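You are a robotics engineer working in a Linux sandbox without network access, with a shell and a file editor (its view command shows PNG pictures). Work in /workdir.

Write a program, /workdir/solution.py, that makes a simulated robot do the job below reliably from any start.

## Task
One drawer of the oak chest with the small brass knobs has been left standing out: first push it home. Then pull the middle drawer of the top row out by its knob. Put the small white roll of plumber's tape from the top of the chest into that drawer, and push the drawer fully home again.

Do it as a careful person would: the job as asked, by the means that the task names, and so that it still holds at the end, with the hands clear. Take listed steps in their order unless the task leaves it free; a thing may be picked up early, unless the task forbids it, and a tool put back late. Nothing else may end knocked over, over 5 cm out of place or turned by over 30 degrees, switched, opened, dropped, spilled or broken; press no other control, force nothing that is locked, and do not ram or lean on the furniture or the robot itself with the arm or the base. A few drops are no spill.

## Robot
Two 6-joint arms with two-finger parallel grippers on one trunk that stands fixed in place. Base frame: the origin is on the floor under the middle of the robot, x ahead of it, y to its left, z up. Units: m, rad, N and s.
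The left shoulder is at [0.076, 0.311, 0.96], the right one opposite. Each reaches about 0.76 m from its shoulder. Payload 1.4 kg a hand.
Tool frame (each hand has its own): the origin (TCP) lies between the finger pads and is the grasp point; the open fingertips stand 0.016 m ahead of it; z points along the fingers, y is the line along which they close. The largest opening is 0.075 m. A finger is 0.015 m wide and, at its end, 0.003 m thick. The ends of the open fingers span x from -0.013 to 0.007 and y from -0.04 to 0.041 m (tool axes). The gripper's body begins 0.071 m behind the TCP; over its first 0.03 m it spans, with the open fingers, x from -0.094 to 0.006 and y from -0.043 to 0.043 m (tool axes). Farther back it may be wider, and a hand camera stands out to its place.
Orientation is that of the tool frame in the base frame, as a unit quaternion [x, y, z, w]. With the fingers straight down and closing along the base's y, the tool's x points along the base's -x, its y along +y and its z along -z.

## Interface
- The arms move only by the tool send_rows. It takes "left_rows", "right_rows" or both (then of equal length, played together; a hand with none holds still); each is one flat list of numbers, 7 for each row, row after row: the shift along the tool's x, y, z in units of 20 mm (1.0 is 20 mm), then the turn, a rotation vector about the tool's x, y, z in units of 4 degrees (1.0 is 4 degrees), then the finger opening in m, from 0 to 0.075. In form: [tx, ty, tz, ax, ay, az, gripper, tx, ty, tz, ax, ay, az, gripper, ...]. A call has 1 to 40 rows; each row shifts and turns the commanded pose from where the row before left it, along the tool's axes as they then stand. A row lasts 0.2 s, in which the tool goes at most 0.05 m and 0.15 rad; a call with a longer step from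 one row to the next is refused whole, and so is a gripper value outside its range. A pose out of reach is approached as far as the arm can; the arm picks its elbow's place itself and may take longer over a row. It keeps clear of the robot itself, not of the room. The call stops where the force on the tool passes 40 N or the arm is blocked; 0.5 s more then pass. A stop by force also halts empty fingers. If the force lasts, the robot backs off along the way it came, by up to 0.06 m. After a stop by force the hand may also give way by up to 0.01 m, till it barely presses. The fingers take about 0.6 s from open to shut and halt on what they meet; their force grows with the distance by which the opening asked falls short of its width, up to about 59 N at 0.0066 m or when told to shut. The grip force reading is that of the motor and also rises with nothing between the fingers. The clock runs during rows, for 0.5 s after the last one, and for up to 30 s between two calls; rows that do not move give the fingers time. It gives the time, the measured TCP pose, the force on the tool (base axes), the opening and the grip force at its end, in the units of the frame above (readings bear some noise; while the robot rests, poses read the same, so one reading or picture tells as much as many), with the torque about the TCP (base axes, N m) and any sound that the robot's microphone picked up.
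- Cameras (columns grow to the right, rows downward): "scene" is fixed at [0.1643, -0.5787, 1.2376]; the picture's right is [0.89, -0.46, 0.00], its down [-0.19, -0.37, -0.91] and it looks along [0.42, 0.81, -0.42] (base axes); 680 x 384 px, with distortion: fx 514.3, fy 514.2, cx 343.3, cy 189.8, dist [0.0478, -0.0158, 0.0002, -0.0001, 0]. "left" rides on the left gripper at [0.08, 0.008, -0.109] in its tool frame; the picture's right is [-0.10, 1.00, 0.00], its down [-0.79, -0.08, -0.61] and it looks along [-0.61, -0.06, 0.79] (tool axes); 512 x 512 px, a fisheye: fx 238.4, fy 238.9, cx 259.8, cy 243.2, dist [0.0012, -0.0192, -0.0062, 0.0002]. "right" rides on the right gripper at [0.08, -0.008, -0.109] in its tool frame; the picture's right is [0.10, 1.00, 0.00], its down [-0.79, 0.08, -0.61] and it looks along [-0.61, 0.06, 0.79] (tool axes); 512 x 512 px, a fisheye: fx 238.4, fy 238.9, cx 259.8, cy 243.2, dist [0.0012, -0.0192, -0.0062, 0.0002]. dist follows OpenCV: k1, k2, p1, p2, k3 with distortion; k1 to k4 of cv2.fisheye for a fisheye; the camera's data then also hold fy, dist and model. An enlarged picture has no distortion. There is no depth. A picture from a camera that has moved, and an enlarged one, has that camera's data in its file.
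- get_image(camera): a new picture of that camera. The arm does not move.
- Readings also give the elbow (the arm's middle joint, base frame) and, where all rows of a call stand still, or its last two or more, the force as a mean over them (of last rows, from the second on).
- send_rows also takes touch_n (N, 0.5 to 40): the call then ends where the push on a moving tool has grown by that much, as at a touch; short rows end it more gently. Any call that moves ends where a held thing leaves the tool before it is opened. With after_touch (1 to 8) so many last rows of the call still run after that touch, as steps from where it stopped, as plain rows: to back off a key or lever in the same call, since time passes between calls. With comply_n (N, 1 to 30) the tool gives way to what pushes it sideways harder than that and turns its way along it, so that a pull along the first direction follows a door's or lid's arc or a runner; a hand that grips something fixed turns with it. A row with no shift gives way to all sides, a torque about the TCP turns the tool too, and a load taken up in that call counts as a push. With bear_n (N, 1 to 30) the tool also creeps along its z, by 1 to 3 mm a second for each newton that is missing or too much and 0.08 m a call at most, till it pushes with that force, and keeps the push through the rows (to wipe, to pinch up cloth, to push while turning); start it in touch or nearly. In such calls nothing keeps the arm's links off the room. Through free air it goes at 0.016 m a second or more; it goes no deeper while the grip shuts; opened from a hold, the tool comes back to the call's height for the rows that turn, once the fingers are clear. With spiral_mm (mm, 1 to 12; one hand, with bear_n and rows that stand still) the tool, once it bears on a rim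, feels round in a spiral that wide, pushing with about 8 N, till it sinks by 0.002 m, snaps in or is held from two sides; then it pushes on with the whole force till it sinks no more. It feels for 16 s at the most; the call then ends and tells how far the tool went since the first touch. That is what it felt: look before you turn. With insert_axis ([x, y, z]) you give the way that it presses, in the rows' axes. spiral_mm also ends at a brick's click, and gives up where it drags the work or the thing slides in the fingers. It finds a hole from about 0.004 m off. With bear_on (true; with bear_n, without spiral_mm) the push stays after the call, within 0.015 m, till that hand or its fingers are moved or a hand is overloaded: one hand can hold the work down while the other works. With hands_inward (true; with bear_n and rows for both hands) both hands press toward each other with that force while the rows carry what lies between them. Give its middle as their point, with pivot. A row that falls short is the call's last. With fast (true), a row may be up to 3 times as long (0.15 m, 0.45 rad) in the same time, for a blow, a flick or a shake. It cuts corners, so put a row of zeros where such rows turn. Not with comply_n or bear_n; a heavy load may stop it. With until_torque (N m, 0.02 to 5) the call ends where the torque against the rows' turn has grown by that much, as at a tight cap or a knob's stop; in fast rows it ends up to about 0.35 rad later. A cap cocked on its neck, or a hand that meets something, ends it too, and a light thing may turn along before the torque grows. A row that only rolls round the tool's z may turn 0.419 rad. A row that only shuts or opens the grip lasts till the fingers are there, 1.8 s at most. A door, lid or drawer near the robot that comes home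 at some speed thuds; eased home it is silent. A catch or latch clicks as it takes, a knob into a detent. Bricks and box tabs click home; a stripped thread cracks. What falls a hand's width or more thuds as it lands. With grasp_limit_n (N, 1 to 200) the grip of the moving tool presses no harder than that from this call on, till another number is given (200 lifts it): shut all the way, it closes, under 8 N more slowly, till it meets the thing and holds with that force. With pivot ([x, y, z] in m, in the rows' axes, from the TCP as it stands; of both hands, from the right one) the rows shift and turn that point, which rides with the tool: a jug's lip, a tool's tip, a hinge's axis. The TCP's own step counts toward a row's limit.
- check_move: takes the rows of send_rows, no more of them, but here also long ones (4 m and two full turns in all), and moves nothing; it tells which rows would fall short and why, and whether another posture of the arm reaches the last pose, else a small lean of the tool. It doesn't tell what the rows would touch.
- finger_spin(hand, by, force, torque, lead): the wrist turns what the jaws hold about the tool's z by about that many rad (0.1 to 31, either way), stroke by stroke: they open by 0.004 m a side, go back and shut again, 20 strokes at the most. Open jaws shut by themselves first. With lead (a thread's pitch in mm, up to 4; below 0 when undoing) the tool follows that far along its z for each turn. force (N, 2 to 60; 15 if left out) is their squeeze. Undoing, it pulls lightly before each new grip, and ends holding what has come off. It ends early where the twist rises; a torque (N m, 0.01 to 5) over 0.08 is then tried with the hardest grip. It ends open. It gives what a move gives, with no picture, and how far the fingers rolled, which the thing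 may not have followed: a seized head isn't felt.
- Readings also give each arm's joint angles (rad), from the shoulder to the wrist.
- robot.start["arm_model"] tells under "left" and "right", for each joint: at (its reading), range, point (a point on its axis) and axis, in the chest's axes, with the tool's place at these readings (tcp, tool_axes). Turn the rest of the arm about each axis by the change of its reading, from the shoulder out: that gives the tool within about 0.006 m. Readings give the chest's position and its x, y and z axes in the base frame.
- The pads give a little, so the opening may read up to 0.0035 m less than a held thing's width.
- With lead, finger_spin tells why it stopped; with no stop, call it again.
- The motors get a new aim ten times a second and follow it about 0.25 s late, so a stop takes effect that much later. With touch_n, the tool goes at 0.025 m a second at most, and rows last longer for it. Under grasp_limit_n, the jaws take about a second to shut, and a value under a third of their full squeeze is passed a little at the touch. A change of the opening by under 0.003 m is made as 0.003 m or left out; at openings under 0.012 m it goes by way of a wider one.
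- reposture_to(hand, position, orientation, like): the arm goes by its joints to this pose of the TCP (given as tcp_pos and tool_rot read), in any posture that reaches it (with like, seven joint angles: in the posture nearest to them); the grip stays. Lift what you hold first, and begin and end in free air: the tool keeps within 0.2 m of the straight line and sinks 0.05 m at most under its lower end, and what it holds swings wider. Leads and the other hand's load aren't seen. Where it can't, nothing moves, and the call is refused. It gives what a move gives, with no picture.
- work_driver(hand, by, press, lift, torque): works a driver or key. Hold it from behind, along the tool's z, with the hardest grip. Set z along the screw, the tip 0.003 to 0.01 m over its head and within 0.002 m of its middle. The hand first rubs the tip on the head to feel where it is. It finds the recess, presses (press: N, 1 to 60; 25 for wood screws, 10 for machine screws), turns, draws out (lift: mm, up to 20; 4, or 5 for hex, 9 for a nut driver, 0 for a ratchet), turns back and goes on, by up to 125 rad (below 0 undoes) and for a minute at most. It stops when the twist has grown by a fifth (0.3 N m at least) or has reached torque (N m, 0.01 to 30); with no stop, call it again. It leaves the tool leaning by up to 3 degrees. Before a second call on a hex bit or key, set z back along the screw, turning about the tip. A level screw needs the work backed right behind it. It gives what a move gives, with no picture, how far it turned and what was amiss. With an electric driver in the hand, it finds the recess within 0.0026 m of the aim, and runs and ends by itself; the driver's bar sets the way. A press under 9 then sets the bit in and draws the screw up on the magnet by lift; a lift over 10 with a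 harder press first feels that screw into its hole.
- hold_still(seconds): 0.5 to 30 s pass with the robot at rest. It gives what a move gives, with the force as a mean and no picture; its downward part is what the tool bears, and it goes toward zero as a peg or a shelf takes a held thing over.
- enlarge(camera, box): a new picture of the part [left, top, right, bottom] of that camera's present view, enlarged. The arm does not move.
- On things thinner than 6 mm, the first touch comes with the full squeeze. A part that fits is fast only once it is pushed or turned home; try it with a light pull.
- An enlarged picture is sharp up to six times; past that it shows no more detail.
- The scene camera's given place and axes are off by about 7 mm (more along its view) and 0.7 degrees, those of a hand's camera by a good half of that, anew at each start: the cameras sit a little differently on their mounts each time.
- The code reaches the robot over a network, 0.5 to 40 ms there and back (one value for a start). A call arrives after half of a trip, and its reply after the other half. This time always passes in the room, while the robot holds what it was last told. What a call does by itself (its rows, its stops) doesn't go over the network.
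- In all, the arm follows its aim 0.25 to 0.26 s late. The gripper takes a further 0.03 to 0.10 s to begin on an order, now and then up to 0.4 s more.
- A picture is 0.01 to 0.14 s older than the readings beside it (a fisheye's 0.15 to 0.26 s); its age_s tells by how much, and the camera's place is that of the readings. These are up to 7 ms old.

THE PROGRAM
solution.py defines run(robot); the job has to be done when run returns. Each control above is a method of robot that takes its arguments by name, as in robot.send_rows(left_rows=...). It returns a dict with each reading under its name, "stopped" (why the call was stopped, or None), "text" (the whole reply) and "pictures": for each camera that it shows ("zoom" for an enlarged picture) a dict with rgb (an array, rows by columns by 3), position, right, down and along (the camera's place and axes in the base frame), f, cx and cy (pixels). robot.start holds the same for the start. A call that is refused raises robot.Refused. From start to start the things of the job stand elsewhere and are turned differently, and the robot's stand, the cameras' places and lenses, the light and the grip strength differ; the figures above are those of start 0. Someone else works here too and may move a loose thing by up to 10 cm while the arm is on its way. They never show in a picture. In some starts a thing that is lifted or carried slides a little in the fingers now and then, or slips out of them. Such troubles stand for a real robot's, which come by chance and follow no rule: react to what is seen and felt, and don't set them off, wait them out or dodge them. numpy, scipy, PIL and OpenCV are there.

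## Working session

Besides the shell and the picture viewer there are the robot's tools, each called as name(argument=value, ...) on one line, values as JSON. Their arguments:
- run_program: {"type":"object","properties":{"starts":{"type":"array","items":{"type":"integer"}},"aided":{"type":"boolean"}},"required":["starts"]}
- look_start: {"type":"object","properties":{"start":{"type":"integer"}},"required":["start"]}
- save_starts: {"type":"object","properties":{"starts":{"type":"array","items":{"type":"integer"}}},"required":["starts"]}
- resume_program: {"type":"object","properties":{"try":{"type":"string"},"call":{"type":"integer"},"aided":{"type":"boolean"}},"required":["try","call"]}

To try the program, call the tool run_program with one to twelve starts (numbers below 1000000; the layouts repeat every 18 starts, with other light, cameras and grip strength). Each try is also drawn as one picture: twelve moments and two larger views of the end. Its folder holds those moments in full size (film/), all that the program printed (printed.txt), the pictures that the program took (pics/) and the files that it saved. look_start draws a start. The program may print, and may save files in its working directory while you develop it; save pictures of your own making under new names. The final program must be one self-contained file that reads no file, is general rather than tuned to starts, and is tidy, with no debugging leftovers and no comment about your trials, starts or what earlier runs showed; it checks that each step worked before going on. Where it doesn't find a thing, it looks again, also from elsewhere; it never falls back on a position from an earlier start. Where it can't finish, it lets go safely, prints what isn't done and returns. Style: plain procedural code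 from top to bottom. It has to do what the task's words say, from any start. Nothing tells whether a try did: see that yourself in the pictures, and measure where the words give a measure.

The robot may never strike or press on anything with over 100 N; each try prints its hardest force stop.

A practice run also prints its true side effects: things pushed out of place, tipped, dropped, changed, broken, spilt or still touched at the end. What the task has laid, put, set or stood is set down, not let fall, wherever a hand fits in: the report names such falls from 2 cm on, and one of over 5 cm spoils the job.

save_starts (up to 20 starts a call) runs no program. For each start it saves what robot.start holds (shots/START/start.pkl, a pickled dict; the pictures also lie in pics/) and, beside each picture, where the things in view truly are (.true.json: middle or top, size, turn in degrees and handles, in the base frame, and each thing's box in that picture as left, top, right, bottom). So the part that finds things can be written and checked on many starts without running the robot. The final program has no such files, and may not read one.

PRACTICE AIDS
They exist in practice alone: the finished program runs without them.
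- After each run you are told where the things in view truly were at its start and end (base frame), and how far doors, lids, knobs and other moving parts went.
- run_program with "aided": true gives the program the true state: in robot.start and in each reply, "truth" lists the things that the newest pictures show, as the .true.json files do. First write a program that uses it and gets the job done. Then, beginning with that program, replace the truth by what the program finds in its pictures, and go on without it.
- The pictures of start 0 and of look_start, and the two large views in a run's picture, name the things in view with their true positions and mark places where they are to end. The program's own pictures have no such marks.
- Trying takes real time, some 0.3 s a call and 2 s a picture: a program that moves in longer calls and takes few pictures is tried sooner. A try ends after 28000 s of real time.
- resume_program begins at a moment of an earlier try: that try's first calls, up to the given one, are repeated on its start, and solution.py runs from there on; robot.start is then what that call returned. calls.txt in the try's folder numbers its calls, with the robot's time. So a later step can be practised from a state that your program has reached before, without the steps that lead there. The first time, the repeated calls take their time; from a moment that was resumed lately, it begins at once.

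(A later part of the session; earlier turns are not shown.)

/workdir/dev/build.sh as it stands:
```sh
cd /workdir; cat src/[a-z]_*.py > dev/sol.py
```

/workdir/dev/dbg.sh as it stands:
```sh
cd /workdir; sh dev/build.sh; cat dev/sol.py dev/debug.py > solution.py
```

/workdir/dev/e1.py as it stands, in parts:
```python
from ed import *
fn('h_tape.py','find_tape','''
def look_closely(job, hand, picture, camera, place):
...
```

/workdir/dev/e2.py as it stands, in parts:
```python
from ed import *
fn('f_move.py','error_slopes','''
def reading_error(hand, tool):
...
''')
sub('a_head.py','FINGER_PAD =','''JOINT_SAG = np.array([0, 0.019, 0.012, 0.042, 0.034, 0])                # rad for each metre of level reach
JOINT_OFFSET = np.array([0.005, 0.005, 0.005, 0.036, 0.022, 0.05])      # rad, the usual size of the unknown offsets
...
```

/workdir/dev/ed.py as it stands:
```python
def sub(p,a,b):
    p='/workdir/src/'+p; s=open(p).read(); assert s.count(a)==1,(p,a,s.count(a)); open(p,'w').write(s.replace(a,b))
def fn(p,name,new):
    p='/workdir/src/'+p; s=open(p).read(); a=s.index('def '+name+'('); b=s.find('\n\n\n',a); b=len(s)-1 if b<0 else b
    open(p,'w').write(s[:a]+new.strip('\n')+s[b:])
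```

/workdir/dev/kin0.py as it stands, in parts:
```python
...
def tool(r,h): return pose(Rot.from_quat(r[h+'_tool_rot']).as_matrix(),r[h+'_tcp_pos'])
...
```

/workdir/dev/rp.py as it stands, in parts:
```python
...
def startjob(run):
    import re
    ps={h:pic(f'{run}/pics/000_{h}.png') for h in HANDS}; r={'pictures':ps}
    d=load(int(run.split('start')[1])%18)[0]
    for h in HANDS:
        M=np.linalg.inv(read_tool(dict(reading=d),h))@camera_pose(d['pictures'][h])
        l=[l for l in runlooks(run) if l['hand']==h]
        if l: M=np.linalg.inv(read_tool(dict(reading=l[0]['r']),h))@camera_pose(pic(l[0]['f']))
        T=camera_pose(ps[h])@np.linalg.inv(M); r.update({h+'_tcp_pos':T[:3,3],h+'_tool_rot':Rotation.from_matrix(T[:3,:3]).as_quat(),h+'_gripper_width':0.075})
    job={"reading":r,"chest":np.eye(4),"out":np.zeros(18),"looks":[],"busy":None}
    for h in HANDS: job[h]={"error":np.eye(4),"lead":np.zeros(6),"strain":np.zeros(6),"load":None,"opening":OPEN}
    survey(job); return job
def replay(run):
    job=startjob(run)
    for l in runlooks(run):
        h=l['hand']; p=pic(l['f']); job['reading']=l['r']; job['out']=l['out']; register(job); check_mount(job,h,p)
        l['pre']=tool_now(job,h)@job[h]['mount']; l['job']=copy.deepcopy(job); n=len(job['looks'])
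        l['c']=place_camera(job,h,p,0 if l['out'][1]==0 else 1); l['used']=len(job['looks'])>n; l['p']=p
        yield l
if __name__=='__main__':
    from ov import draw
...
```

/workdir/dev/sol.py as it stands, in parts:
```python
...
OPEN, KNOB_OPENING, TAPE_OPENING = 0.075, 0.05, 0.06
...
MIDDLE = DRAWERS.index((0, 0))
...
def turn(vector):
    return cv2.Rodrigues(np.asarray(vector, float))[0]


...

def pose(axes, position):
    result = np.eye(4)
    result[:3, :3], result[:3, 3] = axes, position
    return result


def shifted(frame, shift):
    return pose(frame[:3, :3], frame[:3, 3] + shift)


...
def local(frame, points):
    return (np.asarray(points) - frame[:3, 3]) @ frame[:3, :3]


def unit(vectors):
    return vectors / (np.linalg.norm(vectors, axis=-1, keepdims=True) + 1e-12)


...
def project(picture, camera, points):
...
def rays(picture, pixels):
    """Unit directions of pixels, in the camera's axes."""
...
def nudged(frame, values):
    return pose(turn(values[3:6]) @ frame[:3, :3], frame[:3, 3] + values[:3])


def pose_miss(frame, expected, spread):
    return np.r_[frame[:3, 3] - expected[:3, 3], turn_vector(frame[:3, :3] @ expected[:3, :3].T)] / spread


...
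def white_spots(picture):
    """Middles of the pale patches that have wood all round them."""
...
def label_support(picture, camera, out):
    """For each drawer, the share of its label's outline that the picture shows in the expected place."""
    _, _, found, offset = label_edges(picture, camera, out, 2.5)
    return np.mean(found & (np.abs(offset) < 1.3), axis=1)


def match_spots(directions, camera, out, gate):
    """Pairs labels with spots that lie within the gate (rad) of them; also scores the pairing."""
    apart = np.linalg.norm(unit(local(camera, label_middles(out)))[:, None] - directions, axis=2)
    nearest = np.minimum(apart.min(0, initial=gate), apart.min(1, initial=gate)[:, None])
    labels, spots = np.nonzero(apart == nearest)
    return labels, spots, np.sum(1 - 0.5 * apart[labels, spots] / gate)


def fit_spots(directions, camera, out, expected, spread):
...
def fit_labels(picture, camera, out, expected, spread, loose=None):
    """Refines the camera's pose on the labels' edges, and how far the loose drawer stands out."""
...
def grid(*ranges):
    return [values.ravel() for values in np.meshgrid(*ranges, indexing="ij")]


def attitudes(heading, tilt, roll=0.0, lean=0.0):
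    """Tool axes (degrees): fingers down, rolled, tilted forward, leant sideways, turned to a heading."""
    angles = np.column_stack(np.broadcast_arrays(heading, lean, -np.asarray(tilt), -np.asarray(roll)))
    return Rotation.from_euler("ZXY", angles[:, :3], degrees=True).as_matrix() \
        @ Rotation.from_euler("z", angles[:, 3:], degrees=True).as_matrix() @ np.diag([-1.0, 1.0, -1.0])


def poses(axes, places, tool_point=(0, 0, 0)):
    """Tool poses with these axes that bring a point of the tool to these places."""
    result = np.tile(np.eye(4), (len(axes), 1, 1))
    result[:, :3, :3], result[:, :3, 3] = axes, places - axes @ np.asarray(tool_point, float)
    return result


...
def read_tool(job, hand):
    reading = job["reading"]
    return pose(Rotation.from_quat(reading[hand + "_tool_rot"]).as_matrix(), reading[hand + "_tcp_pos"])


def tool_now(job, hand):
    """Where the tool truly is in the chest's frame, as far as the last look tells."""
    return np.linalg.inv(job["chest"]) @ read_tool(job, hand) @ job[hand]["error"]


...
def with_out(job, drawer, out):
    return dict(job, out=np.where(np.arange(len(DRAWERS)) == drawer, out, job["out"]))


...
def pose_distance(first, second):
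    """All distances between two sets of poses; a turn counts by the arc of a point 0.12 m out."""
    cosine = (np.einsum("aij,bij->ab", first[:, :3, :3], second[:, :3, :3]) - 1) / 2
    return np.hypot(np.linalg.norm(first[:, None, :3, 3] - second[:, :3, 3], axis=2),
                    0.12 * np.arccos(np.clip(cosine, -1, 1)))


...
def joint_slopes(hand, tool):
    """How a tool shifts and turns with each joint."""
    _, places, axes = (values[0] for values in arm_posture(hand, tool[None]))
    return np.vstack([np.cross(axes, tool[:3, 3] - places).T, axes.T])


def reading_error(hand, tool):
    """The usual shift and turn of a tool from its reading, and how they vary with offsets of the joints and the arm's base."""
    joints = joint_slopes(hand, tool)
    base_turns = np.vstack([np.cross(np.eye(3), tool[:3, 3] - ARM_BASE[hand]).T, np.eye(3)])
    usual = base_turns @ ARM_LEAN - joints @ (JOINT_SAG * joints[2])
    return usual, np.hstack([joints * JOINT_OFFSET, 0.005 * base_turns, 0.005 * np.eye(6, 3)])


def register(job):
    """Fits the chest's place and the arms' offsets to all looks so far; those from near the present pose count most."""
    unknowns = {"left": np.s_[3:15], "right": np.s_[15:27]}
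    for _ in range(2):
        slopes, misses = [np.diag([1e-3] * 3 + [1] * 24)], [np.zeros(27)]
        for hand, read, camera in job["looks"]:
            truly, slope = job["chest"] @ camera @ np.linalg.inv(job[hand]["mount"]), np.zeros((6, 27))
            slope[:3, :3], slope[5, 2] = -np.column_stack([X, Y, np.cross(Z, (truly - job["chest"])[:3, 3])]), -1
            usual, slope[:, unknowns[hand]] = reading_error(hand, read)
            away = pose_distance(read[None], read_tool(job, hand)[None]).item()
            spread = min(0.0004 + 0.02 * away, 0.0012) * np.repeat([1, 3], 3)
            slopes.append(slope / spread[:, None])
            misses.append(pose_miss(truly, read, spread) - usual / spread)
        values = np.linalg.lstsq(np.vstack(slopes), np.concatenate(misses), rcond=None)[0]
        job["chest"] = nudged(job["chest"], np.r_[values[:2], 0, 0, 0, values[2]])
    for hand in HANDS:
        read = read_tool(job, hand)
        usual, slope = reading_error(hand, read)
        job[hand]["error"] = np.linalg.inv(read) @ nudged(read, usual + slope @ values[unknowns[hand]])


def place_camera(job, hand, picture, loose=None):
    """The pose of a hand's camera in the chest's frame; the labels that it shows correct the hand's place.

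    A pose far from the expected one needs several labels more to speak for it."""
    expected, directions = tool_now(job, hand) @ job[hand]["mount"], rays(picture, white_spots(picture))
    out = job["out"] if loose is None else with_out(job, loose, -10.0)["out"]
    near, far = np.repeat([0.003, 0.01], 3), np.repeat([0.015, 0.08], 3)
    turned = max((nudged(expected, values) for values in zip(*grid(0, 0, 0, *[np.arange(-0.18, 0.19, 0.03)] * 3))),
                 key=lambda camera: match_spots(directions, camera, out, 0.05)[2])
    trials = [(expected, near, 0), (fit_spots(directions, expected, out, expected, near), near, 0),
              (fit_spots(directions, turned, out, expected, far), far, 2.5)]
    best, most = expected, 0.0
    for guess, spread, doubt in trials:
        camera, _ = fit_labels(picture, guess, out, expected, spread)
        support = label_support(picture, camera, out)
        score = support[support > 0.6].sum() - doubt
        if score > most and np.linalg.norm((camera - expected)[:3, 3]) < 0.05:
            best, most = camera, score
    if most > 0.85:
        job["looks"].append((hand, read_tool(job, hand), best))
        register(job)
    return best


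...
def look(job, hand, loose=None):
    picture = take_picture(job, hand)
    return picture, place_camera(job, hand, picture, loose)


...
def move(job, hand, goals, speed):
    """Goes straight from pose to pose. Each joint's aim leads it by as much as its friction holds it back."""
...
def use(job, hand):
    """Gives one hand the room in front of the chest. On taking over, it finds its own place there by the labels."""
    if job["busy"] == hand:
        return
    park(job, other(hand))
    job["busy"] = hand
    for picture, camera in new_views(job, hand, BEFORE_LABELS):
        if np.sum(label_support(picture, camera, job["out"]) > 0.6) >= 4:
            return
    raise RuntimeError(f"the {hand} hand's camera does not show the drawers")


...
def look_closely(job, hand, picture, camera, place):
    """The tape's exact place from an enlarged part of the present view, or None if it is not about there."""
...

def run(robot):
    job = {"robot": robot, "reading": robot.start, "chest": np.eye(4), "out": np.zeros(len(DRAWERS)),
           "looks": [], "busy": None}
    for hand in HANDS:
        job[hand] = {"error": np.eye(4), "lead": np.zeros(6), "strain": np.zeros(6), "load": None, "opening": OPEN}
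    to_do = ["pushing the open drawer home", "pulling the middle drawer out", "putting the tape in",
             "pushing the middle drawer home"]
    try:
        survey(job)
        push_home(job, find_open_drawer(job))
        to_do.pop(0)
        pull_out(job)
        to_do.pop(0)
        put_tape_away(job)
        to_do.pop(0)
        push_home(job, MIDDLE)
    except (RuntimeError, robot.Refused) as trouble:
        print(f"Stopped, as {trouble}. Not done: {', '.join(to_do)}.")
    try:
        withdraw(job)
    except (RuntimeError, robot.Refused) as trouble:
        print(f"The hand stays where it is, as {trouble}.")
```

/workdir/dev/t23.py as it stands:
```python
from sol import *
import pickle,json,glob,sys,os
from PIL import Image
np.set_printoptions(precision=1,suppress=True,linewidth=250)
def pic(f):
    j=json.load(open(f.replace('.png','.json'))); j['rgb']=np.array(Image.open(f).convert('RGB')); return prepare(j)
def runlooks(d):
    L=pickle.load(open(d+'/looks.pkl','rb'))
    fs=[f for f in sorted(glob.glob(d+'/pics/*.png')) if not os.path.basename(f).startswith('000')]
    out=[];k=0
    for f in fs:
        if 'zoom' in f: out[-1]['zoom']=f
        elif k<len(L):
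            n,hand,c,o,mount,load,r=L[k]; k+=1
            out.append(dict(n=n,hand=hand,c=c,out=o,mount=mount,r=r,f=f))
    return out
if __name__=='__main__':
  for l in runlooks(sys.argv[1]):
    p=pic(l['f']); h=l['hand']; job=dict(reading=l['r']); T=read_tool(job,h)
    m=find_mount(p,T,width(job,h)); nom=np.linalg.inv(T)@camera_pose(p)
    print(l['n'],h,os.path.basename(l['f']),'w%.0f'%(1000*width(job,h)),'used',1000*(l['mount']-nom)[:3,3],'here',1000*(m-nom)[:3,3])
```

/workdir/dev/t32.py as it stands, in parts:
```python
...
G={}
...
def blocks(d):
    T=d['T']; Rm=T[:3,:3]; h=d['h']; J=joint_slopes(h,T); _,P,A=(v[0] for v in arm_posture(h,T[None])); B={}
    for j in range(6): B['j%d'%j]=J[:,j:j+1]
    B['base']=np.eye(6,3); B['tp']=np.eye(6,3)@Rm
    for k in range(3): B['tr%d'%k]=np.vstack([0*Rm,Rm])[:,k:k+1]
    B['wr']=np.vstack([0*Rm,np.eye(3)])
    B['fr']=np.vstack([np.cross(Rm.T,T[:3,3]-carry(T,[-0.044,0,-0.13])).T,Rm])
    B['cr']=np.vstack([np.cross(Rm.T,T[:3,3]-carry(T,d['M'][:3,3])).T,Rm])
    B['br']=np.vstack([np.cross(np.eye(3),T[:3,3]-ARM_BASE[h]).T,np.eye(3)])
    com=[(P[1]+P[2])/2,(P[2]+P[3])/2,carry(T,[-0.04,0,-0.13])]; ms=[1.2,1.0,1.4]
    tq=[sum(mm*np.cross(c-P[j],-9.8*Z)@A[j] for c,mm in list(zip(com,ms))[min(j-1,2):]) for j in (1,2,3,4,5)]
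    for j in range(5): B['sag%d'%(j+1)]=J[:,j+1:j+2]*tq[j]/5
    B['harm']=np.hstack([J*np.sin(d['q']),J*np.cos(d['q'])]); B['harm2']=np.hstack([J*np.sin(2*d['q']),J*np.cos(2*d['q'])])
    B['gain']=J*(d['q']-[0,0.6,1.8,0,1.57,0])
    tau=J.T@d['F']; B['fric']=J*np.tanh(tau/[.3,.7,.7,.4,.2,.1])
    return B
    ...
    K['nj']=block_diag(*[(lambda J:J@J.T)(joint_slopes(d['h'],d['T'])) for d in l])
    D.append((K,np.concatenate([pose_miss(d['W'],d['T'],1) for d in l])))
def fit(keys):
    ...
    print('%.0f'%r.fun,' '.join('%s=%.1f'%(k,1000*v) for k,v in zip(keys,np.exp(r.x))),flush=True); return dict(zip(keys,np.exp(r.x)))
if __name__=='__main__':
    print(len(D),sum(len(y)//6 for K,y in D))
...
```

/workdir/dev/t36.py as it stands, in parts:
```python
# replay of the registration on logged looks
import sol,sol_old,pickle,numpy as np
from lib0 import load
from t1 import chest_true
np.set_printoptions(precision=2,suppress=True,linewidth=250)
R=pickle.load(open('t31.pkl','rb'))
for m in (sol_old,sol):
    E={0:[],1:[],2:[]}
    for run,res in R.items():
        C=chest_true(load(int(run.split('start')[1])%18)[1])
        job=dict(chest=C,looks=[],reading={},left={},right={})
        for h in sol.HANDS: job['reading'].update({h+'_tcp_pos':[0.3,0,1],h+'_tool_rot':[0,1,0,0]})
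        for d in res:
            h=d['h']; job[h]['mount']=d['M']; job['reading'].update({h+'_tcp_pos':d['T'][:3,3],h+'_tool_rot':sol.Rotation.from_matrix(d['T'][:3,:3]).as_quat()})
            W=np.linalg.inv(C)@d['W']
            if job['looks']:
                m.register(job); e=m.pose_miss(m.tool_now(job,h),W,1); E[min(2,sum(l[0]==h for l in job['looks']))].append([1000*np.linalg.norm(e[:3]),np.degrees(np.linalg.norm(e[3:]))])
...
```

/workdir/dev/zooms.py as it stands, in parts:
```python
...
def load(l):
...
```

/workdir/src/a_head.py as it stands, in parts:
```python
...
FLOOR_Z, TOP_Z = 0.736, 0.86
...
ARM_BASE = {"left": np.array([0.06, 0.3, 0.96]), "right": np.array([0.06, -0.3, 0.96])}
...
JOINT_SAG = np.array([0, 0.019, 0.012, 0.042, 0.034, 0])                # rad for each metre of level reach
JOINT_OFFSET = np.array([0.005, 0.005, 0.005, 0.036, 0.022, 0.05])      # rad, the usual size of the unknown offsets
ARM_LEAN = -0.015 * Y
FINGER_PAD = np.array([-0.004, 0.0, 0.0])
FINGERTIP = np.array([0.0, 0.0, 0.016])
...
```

```bash
cd /workdir/dev; python - <<'E'
import re
s=open('t32.py').read()
s=s.replace("    B['base']=np.eye(6,3)","    J0=joint_slopes(h,poses(attitudes([0],0),ARM_BASE[h]+[0.35,0,0])[0])*np.repeat([1,0],3)[:,None]\n    for j in range(6): B['k%d'%j]=(J-J0)[:,j:j+1]\n    B['base']=np.eye(6,3)")
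s=s.replace("pose_miss(d['W'],d['T'],1) for d in l","pose_miss(d['W'],d['T'],1)-MEAN(d) for d in l").replace("D=[]\n","D=[]\nMEAN=lambda d: reading_error(d['h'],d['T'])[0]\n")
open('t37.py','w').write(s[:s.index("if __name__")])
E
cat > t38.py <<'E'
from t37 import *
rest=['base','br','tp','np','nr','nj']
fit(['j%d'%j for j in range(6)]+rest); H=fit(['k%d'%j for j in range(6)]+rest); fit(['k%d'%j for j in range(6)]+['base','np','nr','nj']); fit(['k%d'%j for j in range(6)]+rest+['tr0','tr1','cr','sag3']); fit(['k%d'%j for j in range(6)]+['base','np','nr','nj','cr'])
for cols in ('c b j t','c b t','c t','c b'):
  N=0;b=0
  for (K,y),l in zip(D,G.values()):
    A=[]; y=y+np.concatenate([MEAN(d) for d in l])
    for d in l:
        B=blocks(d); J=joint_slopes(d['h'],d['T']); A.append(np.hstack([dict(c=-(J*J[2])[:,1:5],b=B['br'][:,1:2],j=J[:,1:3],t=B['base'])[k] for k in cols.split()]))
    A=np.vstack(A); Ci=np.linalg.inv(sum(v*v*K[k] for k,v in H.items())); N=N+A.T@Ci@A; b=b+A.T@Ci@y
  x=np.linalg.solve(N,b); print(cols,1000*x,1000*np.sqrt(np.diag(np.linalg.inv(N))),'gain',0.5*x@b)
E
python t38.py
```

```text
-10369 j0=6.0 j1=6.2 j2=5.7 j3=36.7 j4=21.2 j5=48.8 base=5.3 br=5.6 tp=1.1 np=0.5 nr=1.2 nj=1.3
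-10449 k0=6.6 k1=5.4 k2=5.5 k3=38.1 k4=21.1 k5=48.6 base=2.7 br=4.7 tp=1.0 np=0.5 nr=1.2 nj=1.3
-10178 k0=7.3 k1=2.8 k2=4.6 k3=37.5 k4=21.3 k5=49.3 base=2.1 np=0.7 nr=2.3 nj=1.2
-10540 k0=6.4 k1=3.9 k2=5.2 k3=37.4 k4=21.3 k5=48.7 base=2.2 br=3.1 tp=0.7 np=0.5 nr=1.1 nj=1.2 tr0=4.2 tr1=4.9 cr=0.5 sag3=0.4
-10410 k0=6.6 k1=2.9 k2=4.8 k3=37.1 k4=21.7 k5=50.0 base=2.1 np=0.6 nr=1.2 nj=1.3 cr=5.8
c b j t [ 16.     8.82  44.42  38.99 -16.1    5.05   2.87   3.16   0.35  -0.78] [1.65 2.98 2.42 4.46 0.84 1.39 1.33 0.52 0.49 0.58] gain 665.5767629713147
c b t [ 18.53  11.88  42.4   35.83 -15.6    2.48   0.41  -2.35] [1.31 2.49 2.38 4.41 0.84 0.47 0.49 0.48] gain 653.3523901169332
c t [15.42 13.79 42.93 19.82  2.92  0.5  -1.49] [1.3  2.49 2.38 4.33 0.47 0.49 0.48] gain 479.29732401882285
c b [ 21.01   9.28  40.6   34.58 -15.41] [1.27 2.34 2.37 4.38 0.83] gain 625.3798225426033
```

```bash
cd /workdir/dev; cp sol.py sol_old.py; cat > e3.py <<'E'
from ed import *
fn('f_move.py','reading_error','''
def reading_error(hand, tool):
    """The usual shift and turn of a tool from its reading, and how they vary with each of the arm's unknown offsets.

    The joints' offsets shift a tool least where it points down in front of its shoulder."""
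    joints = joint_slopes(hand, tool)
    made_up = np.diag([1, 1, 1, 0, 0, 0]) @ joint_slopes(hand, pose(FINGERS_DOWN, ARM_BASE[hand] + 0.35 * X))
    base_turns = np.vstack([np.cross(np.eye(3), tool[:3, 3] - ARM_BASE[hand]).T, np.eye(3)])
    usual = base_turns @ ARM_LEAN - joints @ (JOINT_SAG * joints[2])
    return usual, np.hstack([(joints - made_up) * JOINT_OFFSET, 0.004 * base_turns, 0.003 * np.eye(6, 3),
                             0.005 * np.eye(6, 3, -3) @ tool[:3, :3]])
''')
sub('f_move.py','''{"left": np.s_[3:15], "right": np.s_[15:27]}''','''{"left": np.s_[3:18], "right": np.s_[18:33]}''')
sub('f_move.py','[1] * 24)], [np.zeros(27)]','[1] * 30)], [np.zeros(33)]')
sub('f_move.py','np.zeros((6, 27))','np.zeros((6, 33))')
sub('a_head.py','[0.005, 0.005, 0.005, 0.036, 0.022, 0.05]','[0.007, 0.005, 0.005, 0.038, 0.022, 0.05]')
sub('a_head.py','FINGER_PAD =','FINGERS_DOWN = np.diag([-1.0, 1.0, -1.0])\nFINGER_PAD =')
sub('e_plan.py','np.diag([-1.0, 1.0, -1.0])','FINGERS_DOWN')
sub('f_move.py','''    turned = max((nudged(expected, values) for values in zip(*grid(0, 0, 0, *[np.arange(-0.18, 0.19, 0.03)] * 3))),
                 key=lambda camera: match_spots(directions, camera, out, 0.05)[2])
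''','''    read, camera_on_read = read_tool(job, hand), job[hand]["error"] @ job[hand]["mount"]
    wrist_errors = np.column_stack(grid(*[np.linspace(-3.6, 3.6, 13)] * 3)) @ reading_error(hand, read)[1][:, 3:6].T
    turned = max(np.linalg.inv(job["chest"]) @ [nudged(read, error) for error in wrist_errors] @ camera_on_read,
                 key=lambda camera: match_spots(directions, camera, out, 0.05)[2])
''')
sub('f_move.py','''        job["looks"].append((hand, read_tool(job, hand), best))''','''        job["looks"].append((hand, read, best))''')
E
python e3.py; sh build.sh; python t36.py; python rp.py ../runs/016_start39 49 52 57 61 84 46
cat > t39.py <<'E'
# recovery of a hand that has never seen labels
from rp import *
import sol,sol_old
from multiprocessing import Pool
def one(run):
    rng=np.random.default_rng(1); res=[]
    for l in replay(run):
        k=(label_support(l['p'],l['c'],l['out'])>0.6).sum(); h=l['hand']
        if k<7 or l['c'][2,3]<0.93: continue
        for t in range(3):
            read=read_tool(l['job'],h); e=reading_error(h,read)[1]@rng.normal(size=15)*1.5; r=[]
            for m in (sol_old,sol):
                job=copy.deepcopy(l['job']); job[h]['error']=np.linalg.inv(read)@nudged(read,e)@job[h]['error']
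                c=m.place_camera(job,h,l['p'],0 if l['out'][1]==0 else None); d=np.linalg.norm((c-l['c'])[:3,3]); r.append(0 if d<0.006 else 1 if len(job['looks'])==len(l['job']['looks']) else 2)
            res.append(r)
            if r[1]: print(run,l['n'],k,r,1000*e[:3],np.degrees(e[3:]),1000*d,(label_support(l['p'],c,l['out'])>0.6).sum())
    return res
if __name__=='__main__':
    with Pool(2) as P: R=np.array(sum(P.map(one,sorted(glob.glob('../runs/01[56]_*'))),[]))
    print([np.bincount(r) for r in R.T])
E
time python t39.py
```

```text
sol_old | 15 rms [16.87  4.69] max [32.23  7.96] | 47 rms [11.61  2.09] max [36.54  6.23] | 209 rms [1.89 0.29] max [5.65 1.8 ]
sol | 15 rms [13.44  4.68] max [30.67  7.92] | 47 rms [11.57  2.09] max [36.53  6.24] | 209 rms [1.83 0.26] max [5.75 1.03]
4 left True 15 [-0.6  0.9 -1.   1.  -0.2  0.4]
5 left True 15 [-0.5  0.   0.2  0.  -0.   0. ]
7 left True 11 [ 1.4 -2.8  0.3 -0.2 -0.  -0.5]
20 left True 7 [ 0.4 -0.1 -0.6 -0.   0.1 -0.1]
22 left True 10 [-1.3  1.9 -0.2  0.3  0.2 -0.1]
28 left True 7 [-0.6  1.1 -0.2  0.2  0.1  0.1]
36 left True 17 [ 1.1 -1.3  0.  -0.2 -0.1 -0. ]
37 left True 18 [ 0.2 -0.3  0.  -0.1 -0.  -0. ]
40 left True 4 [ 0.2  0.5 -0.1  0.   0.   0.1]
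44 right False 0 [0. 0. 0. 0. 0. 0.]
46 right True 7 [28.5 -6.   5.  -5.8 -1.3  0.2]
49 right False 0 [0. 0. 0. 0. 0. 0.]
52 right False 0 [0. 0. 0. 0. 0. 0.]
54 right False 0 [0. 0. 0. 0. 0. 0.]
57 right False 0 [0. 0. 0. 0. 0. 0.]
61 right False 0 [0. 0. 0. 0. 0. 0.]
84 right False 0 [0. 0. 0. 0. 0. 0.]
90 left True 7 [ 0.9 -0.8 -0.1  0.1 -0.   0. ]
93 left True 11 [ 0.4 -0.8 -0.7 -0.1 -0.2 -0.1]
106 left True 10 [-0.2 -0.5 -0.1  0.   0.2 -0.1]
../runs/015_start36 2 10 [2, 2] [-17.6  -1.4  -1.9] [ 2.2 -1.2  0.6] 8.931276960059634 10
../runs/015_start38 1 11 [2, 2] [-17.9  -1.2  -1.9] [ 2.2 -1.2  0.6] 9.509773922084365 11
../runs/015_start55 2 13 [0, 2] [1.4 9.6 1.4] [ 0.4 -4.  -1.4] 21.382611909499186 6
../runs/015_start55 2 13 [2, 2] [  0.6 -20.5  -2.9] [-4.1  3.7 -1.5] 18.11194755882644 6
../runs/015_start42 1 12 [2, 2] [-18.1  -1.1  -1.9] [ 2.2 -1.1  0.6] 7.372304956763927 12
../runs/015_start45 38 8 [1, 1] [-3.4 -5.3  5.2] [-2.4 -2.8  1.1] 10.239053391930751 0
../runs/015_start49 1 12 [2, 2] [-18.   -1.2  -1.9] [ 2.2 -1.2  0.6] 8.79805400817785 12
[array([147,   1,   5]), array([146,   1,   6])]
real	1m2.832s
user	1m52.875s
sys	0m1.570s
```

View /tmp/m.png

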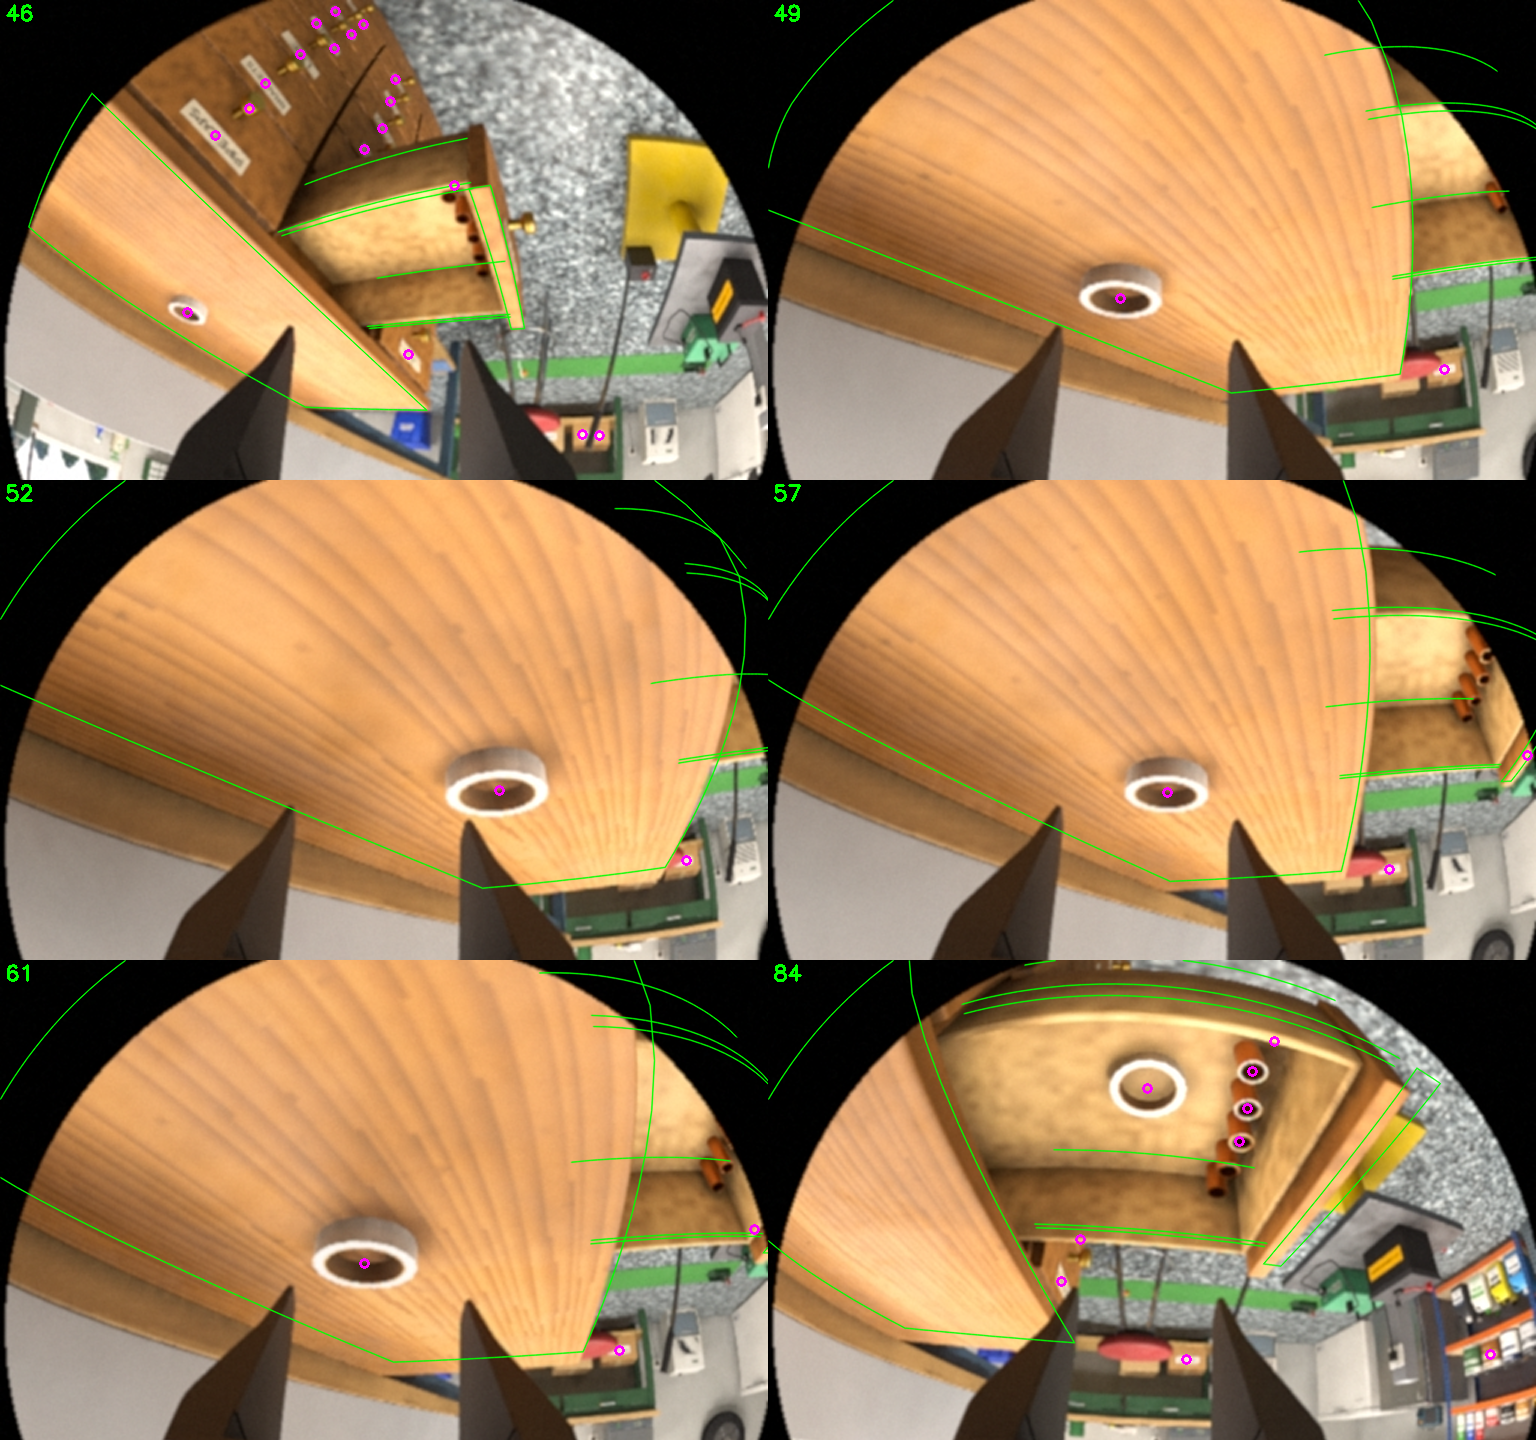

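```bash
cd /workdir/dev; cat > e4.py <<'E'
from ed import *
fn('f_move.py','place_camera','''
def wide_guesses(job, hand, directions, out):
    """A few unlike poses of a hand's camera that pair spots with labels well, out of all that the wrist's offsets allow."""
    read, camera_on_read = read_tool(job, hand), job[hand]["error"] @ job[hand]["mount"]
    errors = np.column_stack(grid(*[np.linspace(-3.6, 3.6, 13)] * 3)) @ reading_error(hand, read)[1][:, 3:6].T
    cameras = np.linalg.inv(job["chest"]) @ [nudged(read, error) for error in errors] @ camera_on_read
    scores = np.array([match_spots(directions, camera, out, 0.05)[2] for camera in cameras])
    for _ in range(5):
        camera = cameras[scores.argmax()]
        scores[pose_distance(cameras, camera[None])[:, 0] < 0.01] = -1
        yield camera


def place_camera(job, hand, picture, loose=None):
    """The pose of a hand's camera in the chest's frame; the labels that it shows correct the hand's place.

    A pose far from the expected one needs several labels more to speak for it."""
    expected, directions = tool_now(job, hand) @ job[hand]["mount"], rays(picture, white_spots(picture))
    out = job["out"] if loose is None else with_out(job, loose, -10.0)["out"]
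    near, far = np.repeat([0.003, 0.01], 3), np.repeat([0.02, 0.08], 3)
    trials = [(fit_spots(directions, guess, out, expected, far), far, 2.5)
              for guess in wide_guesses(job, hand, directions, out)]
    if job[hand]["placed"]:
        trials += [(expected, near, 0), (fit_spots(directions, expected, out, expected, near), near, 0)]
    best, most = expected, 0.0
    for guess, spread, doubt in trials:
        camera, _ = fit_labels(picture, guess, out, expected, spread)
        support = label_support(picture, camera, out)
        score = support[support > 0.6].sum() - doubt
        if score > most and np.linalg.norm((camera - expected)[:3, 3]) < 0.06:
            best, most = camera, score
    if most > 0.85:
        job["looks"].append((hand, read_tool(job, hand), best))
        register(job)
    return best
''')
sub('f_move.py','''> 0.6) >= 4:
            return
''','''> 0.6) >= 4:
            job[hand]["placed"] = True
            return
''')
sub('h_tape.py','''        job[hand] = {"error": np.eye(4), "lead": np.zeros(6), "strain": np.zeros(6), "load": None, "opening": OPEN}''','''        job[hand] = {"error": np.eye(4), "placed": False, "lead": np.zeros(6), "strain": np.zeros(6), "load": None,
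                     "opening": OPEN}''')
E
python e4.py; sh build.sh
sed -i 's/"load":None,"opening":OPEN}/"load":None,"opening":OPEN,"placed":False}/; s/; l\[.p.\]=p$/; l["p"]=p; job[h]["placed"]|=l["used"]/' rp.py
sed -i "s/job=copy.deepcopy(l\['job'\]);/job=copy.deepcopy(l['job']); job[h]['placed']=False;/" t39.py
time python rp.py ../runs/016_start39; time python t39.py
cat > mkprobe.py <<'E'
from rp import *
import base64
for l in replay('../runs/016_start39'):
    if l['n']==57: job=l['job']; break
job['reading']=None; job['busy']='right'
open('../solution.py','w').write(open('sol.py').read()+'''
def run(robot):
    import pickle,base64
    np.set_printoptions(precision=1,suppress=True,linewidth=200)
    job=pickle.loads(base64.b64decode(%r)); job.update(robot=robot,reading=robot.start); h='right'; register(job)
    A=tool_now(job,h); B=shifted(A,[0.0155,0.054,-0.016]); P=np.array([0.14,-0.045,0.865])
    def see(name):
        s=look_closely(job,h,*look(job,h,MIDDLE),P); r=job['reading']; print(name,1000*tool_now(job,h)[:3,3],'seen',None if s is None else 1000*s,r[h+'_joint angles'],r[h+'_contact_force'])
    see('A')
    for name,T,d in [('B',B,0*X),('B+x',B,0.03*X),('B-x',B,-0.03*X),('A+x',A,0.03*X),('A-x',A,-0.03*X),('A+z',A,0.03*Z)]:
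        if d.any(): move(job,h,[shifted(T,d)],0.05)
        move(job,h,[T],0.05); see(name)
    for k in [1,2,3,4,3,2,1,0]:
        move(job,h,[shifted(A,0.005*k*X)],0.05); see('step %%d'%%k)
    robot.hold_still(seconds=3); see('still')
'''%base64.b64encode(pickle.dumps(job)).decode())
E
python mkprobe.py; sed -n 55,58p ../runs/016_start39/calls.txt | cut -c1-100
```

```text
4 left True 15 [-0.7  0.9 -1.1  1.  -0.2  0.4]
5 left True 15 [-0.4  0.   0.2  0.  -0.   0. ]
7 left True 11 [ 1.5 -2.8  0.4 -0.2 -0.  -0.5]
20 left True 7 [ 0.4 -0.1 -0.5 -0.   0.1 -0.1]
22 left True 10 [-1.3  1.9 -0.2  0.3  0.2 -0.1]
28 left True 7 [-0.6  1.1 -0.2  0.2  0.1  0.1]
36 left True 17 [ 1.1 -1.3  0.1 -0.2 -0.1 -0. ]
37 left True 18 [ 0.2 -0.3  0.  -0.1 -0.  -0. ]
40 left True 4 [ 0.2  0.5 -0.1  0.   0.   0.1]
44 right True 8 [25.  -7.4  4.5 -6.8 -0.4  0.1]
46 right True 7 [0.7 1.6 2.8 0.7 0.1 0.2]
49 right False 0 [0. 0. 0. 0. 0. 0.]
52 right False 0 [0. 0. 0. 0. 0. 0.]
54 right False 0 [0. 0. 0. 0. 0. 0.]
57 right False 0 [0. 0. 0. 0. 0. 0.]
61 right False 0 [0. 0. 0. 0. 0. 0.]
84 right False 1 [-2.7 -0.5 -2.6 -0.6  0.3  0.7]
90 left True 7 [ 1.  -0.8 -0.1  0.1 -0.   0. ]
93 left True 11 [ 0.4 -0.8 -0.7 -0.1 -0.2 -0.1]
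106 left True 10 [-0.2 -0.6 -0.1  0.   0.2 -0.1]
[array([148,   2,   6]), array([156])]
55 85.7 s enlarge
56 88.3 s send_rows
57 88.3 s get_image
58 88.5 s enlarge
real	0m6.258s
user	0m6.148s
sys	0m0.240s

real	1m22.021s
user	2m29.049s
sys	0m1.743s
```

resume_program(try="016_start39", call=56)

```text
start 39: the program ran to its end; ended at 124 s after 52 calls; force stops 0; side effects: none; picture: runs/017_start39/film.png
truly, at the start (base frame, m): elbows drawer middle [0.676, 0.268, 0.765], slid to 0.12 (shut 0.0, open 0.2); couplings drawer middle [0.607, 0.029, 0.765], slid to 0.0 (shut 0.0, open 0.2); thread tape middle [0.608, -0.075, 0.866], turned 139.0 degrees; pipe caps drawer middle [0.454, -0.124, 0.765], slid to 0.0 (shut 0.0, open 0.2); brackets drawer middle [0.454, -0.124, 0.655], slid to 0.0 (shut 0.0, open 0.2); wax tin middle [0.697, -0.442, 0.915], turned 45.0 degrees; line drawer middle [0.454, -0.124, 0.545], slid to 0.0 (shut 0.0, open 0.2); copper elbow middle [0.612, 0.268, 0.744], turned -129.0 degrees
truly, at the end (base frame, m): elbows drawer middle [0.761, 0.183, 0.765], slid to -0.0 (shut 0.0, open 0.2); couplings drawer middle [0.472, 0.164, 0.765], slid to 0.1912 (shut 0.0, open 0.2); thread tape middle [0.598, -0.015, 0.866], turned 139.0 degrees; pipe caps drawer middle [0.454, -0.124, 0.765], slid to 0.0 (shut 0.0, open 0.2); knobs drawer middle [0.607, 0.029, 0.655], slid to 0.0 (shut 0.0, open 0.2); brackets drawer middle [0.454, -0.124, 0.655], slid to 0.0 (shut 0.0, open 0.2); copper coupling middle [0.4, 0.17, 0.751], turned -140.0 degrees; copper coupling middle [0.419, 0.196, 0.751], turned -128.0 degrees; copper coupling middle [0.438, 0.221, 0.751], turned -143.0 degrees; copper coupling middle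 [0.463, 0.244, 0.751], turned -132.0 degrees; copper coupling middle [0.486, 0.263, 0.751], turned -147.0 degrees; copper elbow middle [0.784, 0.166, 0.744], turned -140.0 degrees; sinkers drawer middle [0.607, 0.029, 0.545], slid to 0.0 (shut 0.0, open 0.2); line drawer middle [0.454, -0.124, 0.545], slid to 0.0 (shut 0.0, open 0.2); hinges drawer middle [0.761, 0.183, 0.655], slid to 0.0 (shut 0.0, open 0.2); copper elbow middle [0.826, 0.207, 0.744], turned -150.0 degrees
truly, parts that move: elbows drawer slides from 0 (shut) to 200 (open) mm: 120 at the start, -0 to 120 on the way, -0 at the end; couplings drawer slides from 0 (shut) to 200 (open) mm: 0 at the start, 0 to 191.2 on the way, 191.2 at the end; pipe caps drawer slides from 0 (shut) to 200 (open) mm: 0 at the start, 0 to 0 on the way, 0 at the end; brackets drawer slides from 0 (shut) to 200 (open) mm: 0 at the start, 0 to 0 on the way, 0 at the end; line drawer slides from 0 (shut) to 200 (open) mm: 0 at the start, 0 to 0 on the way, 0 at the end; knobs drawer slides from 0 (shut) to 200 (open) mm: 0 at the start, 0 to 0 on the way, 0 at the end; hinges drawer slides from 0 (shut) to 200 (open) mm: 0 at the start, 0 to 0 on the way, 0 at the end; bobbers drawer slides from 0 (shut) to 200 (open) mm: 0 at the start, 0 to 0 on the way, 0 at the end
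A [ 108.2 -101.7  931.7] seen [130.4 -37.8 864.8] [0.55, 0.599, 0.0, 1.306, 0.513, 1.74, 0.248] [4.9, 3.3, 1.2]
B [126.6 -47.1 920. ] seen [140.7 -29.  865.1] [0.538, 0.873, 0.0, 0.89, 0.641, 1.724, 0.23] [-5.7, -4.7, -1.4]
B+x [122.5 -49.3 910.9] seen [140.7 -28.9 866.3] [0.545, 0.888, 0.0, 0.888, 0.653, 1.733, 0.237] [6.8, 3.1, 0.2]
B-x [123.1 -47.1 920.2] seen [143.9 -30.4 865.3] [0.546, 0.869, 0.0, 0.894, 0.642, 1.737, 0.251] [-6.7, -3.9, -1.7]
A+x [ 110.6 -100.6  932.2] seen [131.  -37.7 865.4] [0.548, 0.604, 0.0, 1.299, 0.511, 1.742, 0.237] [5.1, 2.5, 0.4]
A-x [ 107.3 -100.9  934.2] seen [133.9 -38.1 863.7] [0.55, 0.595, 0.0, 1.304, 0.513, 1.737, 0.255] [-5.0, -3.5, -1.4]
A+z [ 107.4 -103.1  935.1] seen [134.  -38.6 863.4] [0.55, 0.595, 0.0, 1.295, 0.531, 1.737, 0.244] [0.5, 0.8, 2.0]
step 1 [ 111.8 -102.2  931.6] seen [134.5 -38.3 863.6] [0.543, 0.6, 0.0, 1.304, 0.511, 1.735, 0.239] [-0.6, -0.4, 1.6]
step 2 [ 118.7 -102.9  928.1] seen [135.1 -38.5 864. ] [0.529, 0.613, 0.0, 1.295, 0.515, 1.728, 0.227] [-5.3, -2.7, -1.5]
step 3 [ 123.  -101.2  930.4] seen [135.9 -37.3 863.7] [0.52, 0.618, 0.0, 1.281, 0.517, 1.721, 0.216] [-4.4, -1.5, -1.2]
step 4 [ 128.5 -101.3  929.7] seen [136.1 -37.  864.1] [0.506, 0.623, 0.0, 1.276, 0.515, 1.712, 0.208] [-6.2, -2.2, -2.0]
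step 3 [ 124.9 -101.2  930.4] seen [131.9 -36.6 864.9] [0.515, 0.621, 0.0, 1.276, 0.518, 1.721, 0.218] [3.6, 1.6, 0.5]
step 2 [ 118.  -101.3  930.2] seen [131.6 -37.3 865.1] [0.531, 0.613, 0.0, 1.292, 0.513, 1.73, 0.225] [3.3, 1.3, -0.5]
step 1 [ 112.2 -103.1  931.1] seen [130.7 -37.7 864.9] [0.541, 0.6, 0.0, 1.306, 0.515, 1.737, 0.237] [6.2, 2.2, 1.0]
step 0 [ 107.5 -102.   931.4] seen [130.8 -37.7 865.4] [0.552, 0.6, 0.0, 1.304, 0.517, 1.745, 0.25] [3.2, 0.8, -0.3]
still [ 107.5 -102.   931.4] seen [130.8 -37.7 865.3] [0.552, 0.6, 0.0, 1.304, 0.517, 1.745, 0.25] [3.2, 0.8, -0.3]
```

```bash
cd /workdir/dev; ls ../runs/017_start39/pics | head -20; cat > t40.py <<'E'
from rp import *
from scipy.optimize import least_squares
L={l['n']:l for l in replay('../runs/016_start39')}
a,b=L[57],L[61]
print(1000*a['c'][:3,3],1000*b['c'][:3,3]); 
for l in (a,b): print('read',1000*local(l['job']['chest'],l['p']['position']), 'f',l['p']['f'],l['p']['dist'], {k:v for k,v in json.load(open(l['zoom'].replace('.png','.json'))).items()})
s=cv2.SIFT_create(contrastThreshold=0.02); K=[s.detectAndCompute(cv2.cvtColor(l['p']['rgb'],cv2.COLOR_RGB2GRAY),None) for l in (a,b)]
M=[m for m,n in cv2.BFMatcher().knnMatch(K[0][1],K[1][1],2) if m.distance<0.7*n.distance]
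ua=np.array([K[0][0][m.queryIdx].pt for m in M]); ub=np.array([K[1][0][m.trainIdx].pt for m in M])
da=rays(a['p'],ua)@a['c'][:3,:3].T; db=rays(b['p'],ub)@b['c'][:3,:3].T
t=unit(b['c'][:3,3]-a['c'][:3,3])
keep=np.linalg.norm(ua-ub,axis=1)>0.7; da,db=da[keep],db[keep]
f=lambda v: np.sum(unit(np.cross(da,unit(t+[v[3],0,v[4]])))*(db@turn(v[:3]).T),1)
r=least_squares(f,np.zeros(5),loss='cauchy',f_scale=0.002); print(len(da),np.degrees(r.x[:3]),57*t,57*unit(t+[r.x[3],0,r.x[4]]),np.median(np.abs(r.fun)))
gx,gy=np.meshgrid(np.arange(-0.05,0.33,0.0005),np.arange(-0.2,0.15,0.0005)); P=np.stack([gx,gy,0*gx+TOP_Z],-1)
ims=[cv2.remap(l['p']['rgb'],project(l['p'],l['c'],P).astype(np.float32),None,cv2.INTER_CUBIC) for l in (a,b)]
for im in ims:
    for x in (0.007,0.1277,0.295): im[:,int((x+0.05)/0.0005)]=[0,255,0]
    im[int((0.2-0.0375)/0.0005)]=[0,255,0]
Image.fromarray(np.hstack(ims)).save('/tmp/m.png')
E
python t40.py
```

```text
072_right.json
072_right.png
073_zoom.json
073_zoom.png
075_right.json
075_right.png
076_zoom.json
076_zoom.png
080_right.json
080_right.png
081_zoom.json
081_zoom.png
084_right.json
084_right.png
085_zoom.json
085_zoom.png
089_right.json
089_right.png
090_zoom.json
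090_zoom.png
[  43.  -222.5  971.5] [  58.  -168.5  954.3]
read [  35.4 -212.1  971.5] f 238.4 [0.0012, -0.0192, -0.0062, 0.0002] {'position': [0.4082, -0.0703, 0.9715], 'right': [-0.3197, 0.9473, -0.0249], 'down': [0.1538, 0.0779, 0.9851], 'along': [0.935, 0.311, -0.1707], 'f': 687.9, 'cx': 275.2, 'cy': 433.7, 'age_s': 0.18}
read [  50.7 -158.5  955.3] f 238.4 [0.0012, -0.0192, -0.0062, 0.0002] {'position': [0.4569, -0.0433, 0.9553], 'right': [-0.3293, 0.9439, -0.024], 'down': [0.144, 0.0753, 0.9867], 'along': [0.9332, 0.3215, -0.1606], 'f': 427.7, 'cx': 277.2, 'cy': 412.9, 'age_s': 0.185}
227 [-0.5  0.2  0.1] [ 14.6  52.5 -16.7] [  6.3  53.4 -18.8] 0.001563273961633166
```

View /tmp/m.png

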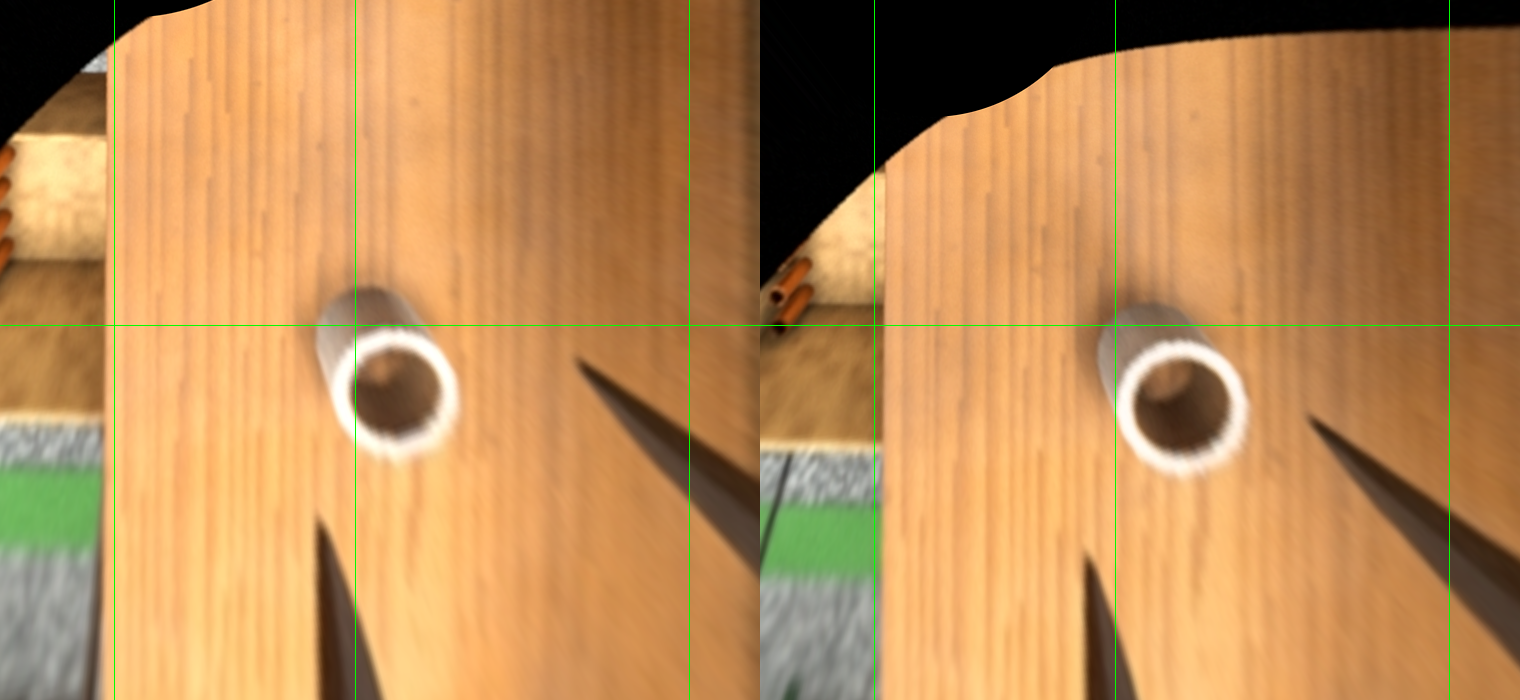

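```bash
cd /workdir; sh dev/dbg.sh; python -c "import solution"; cp -r src src_v18
```

```text
(no output)
```

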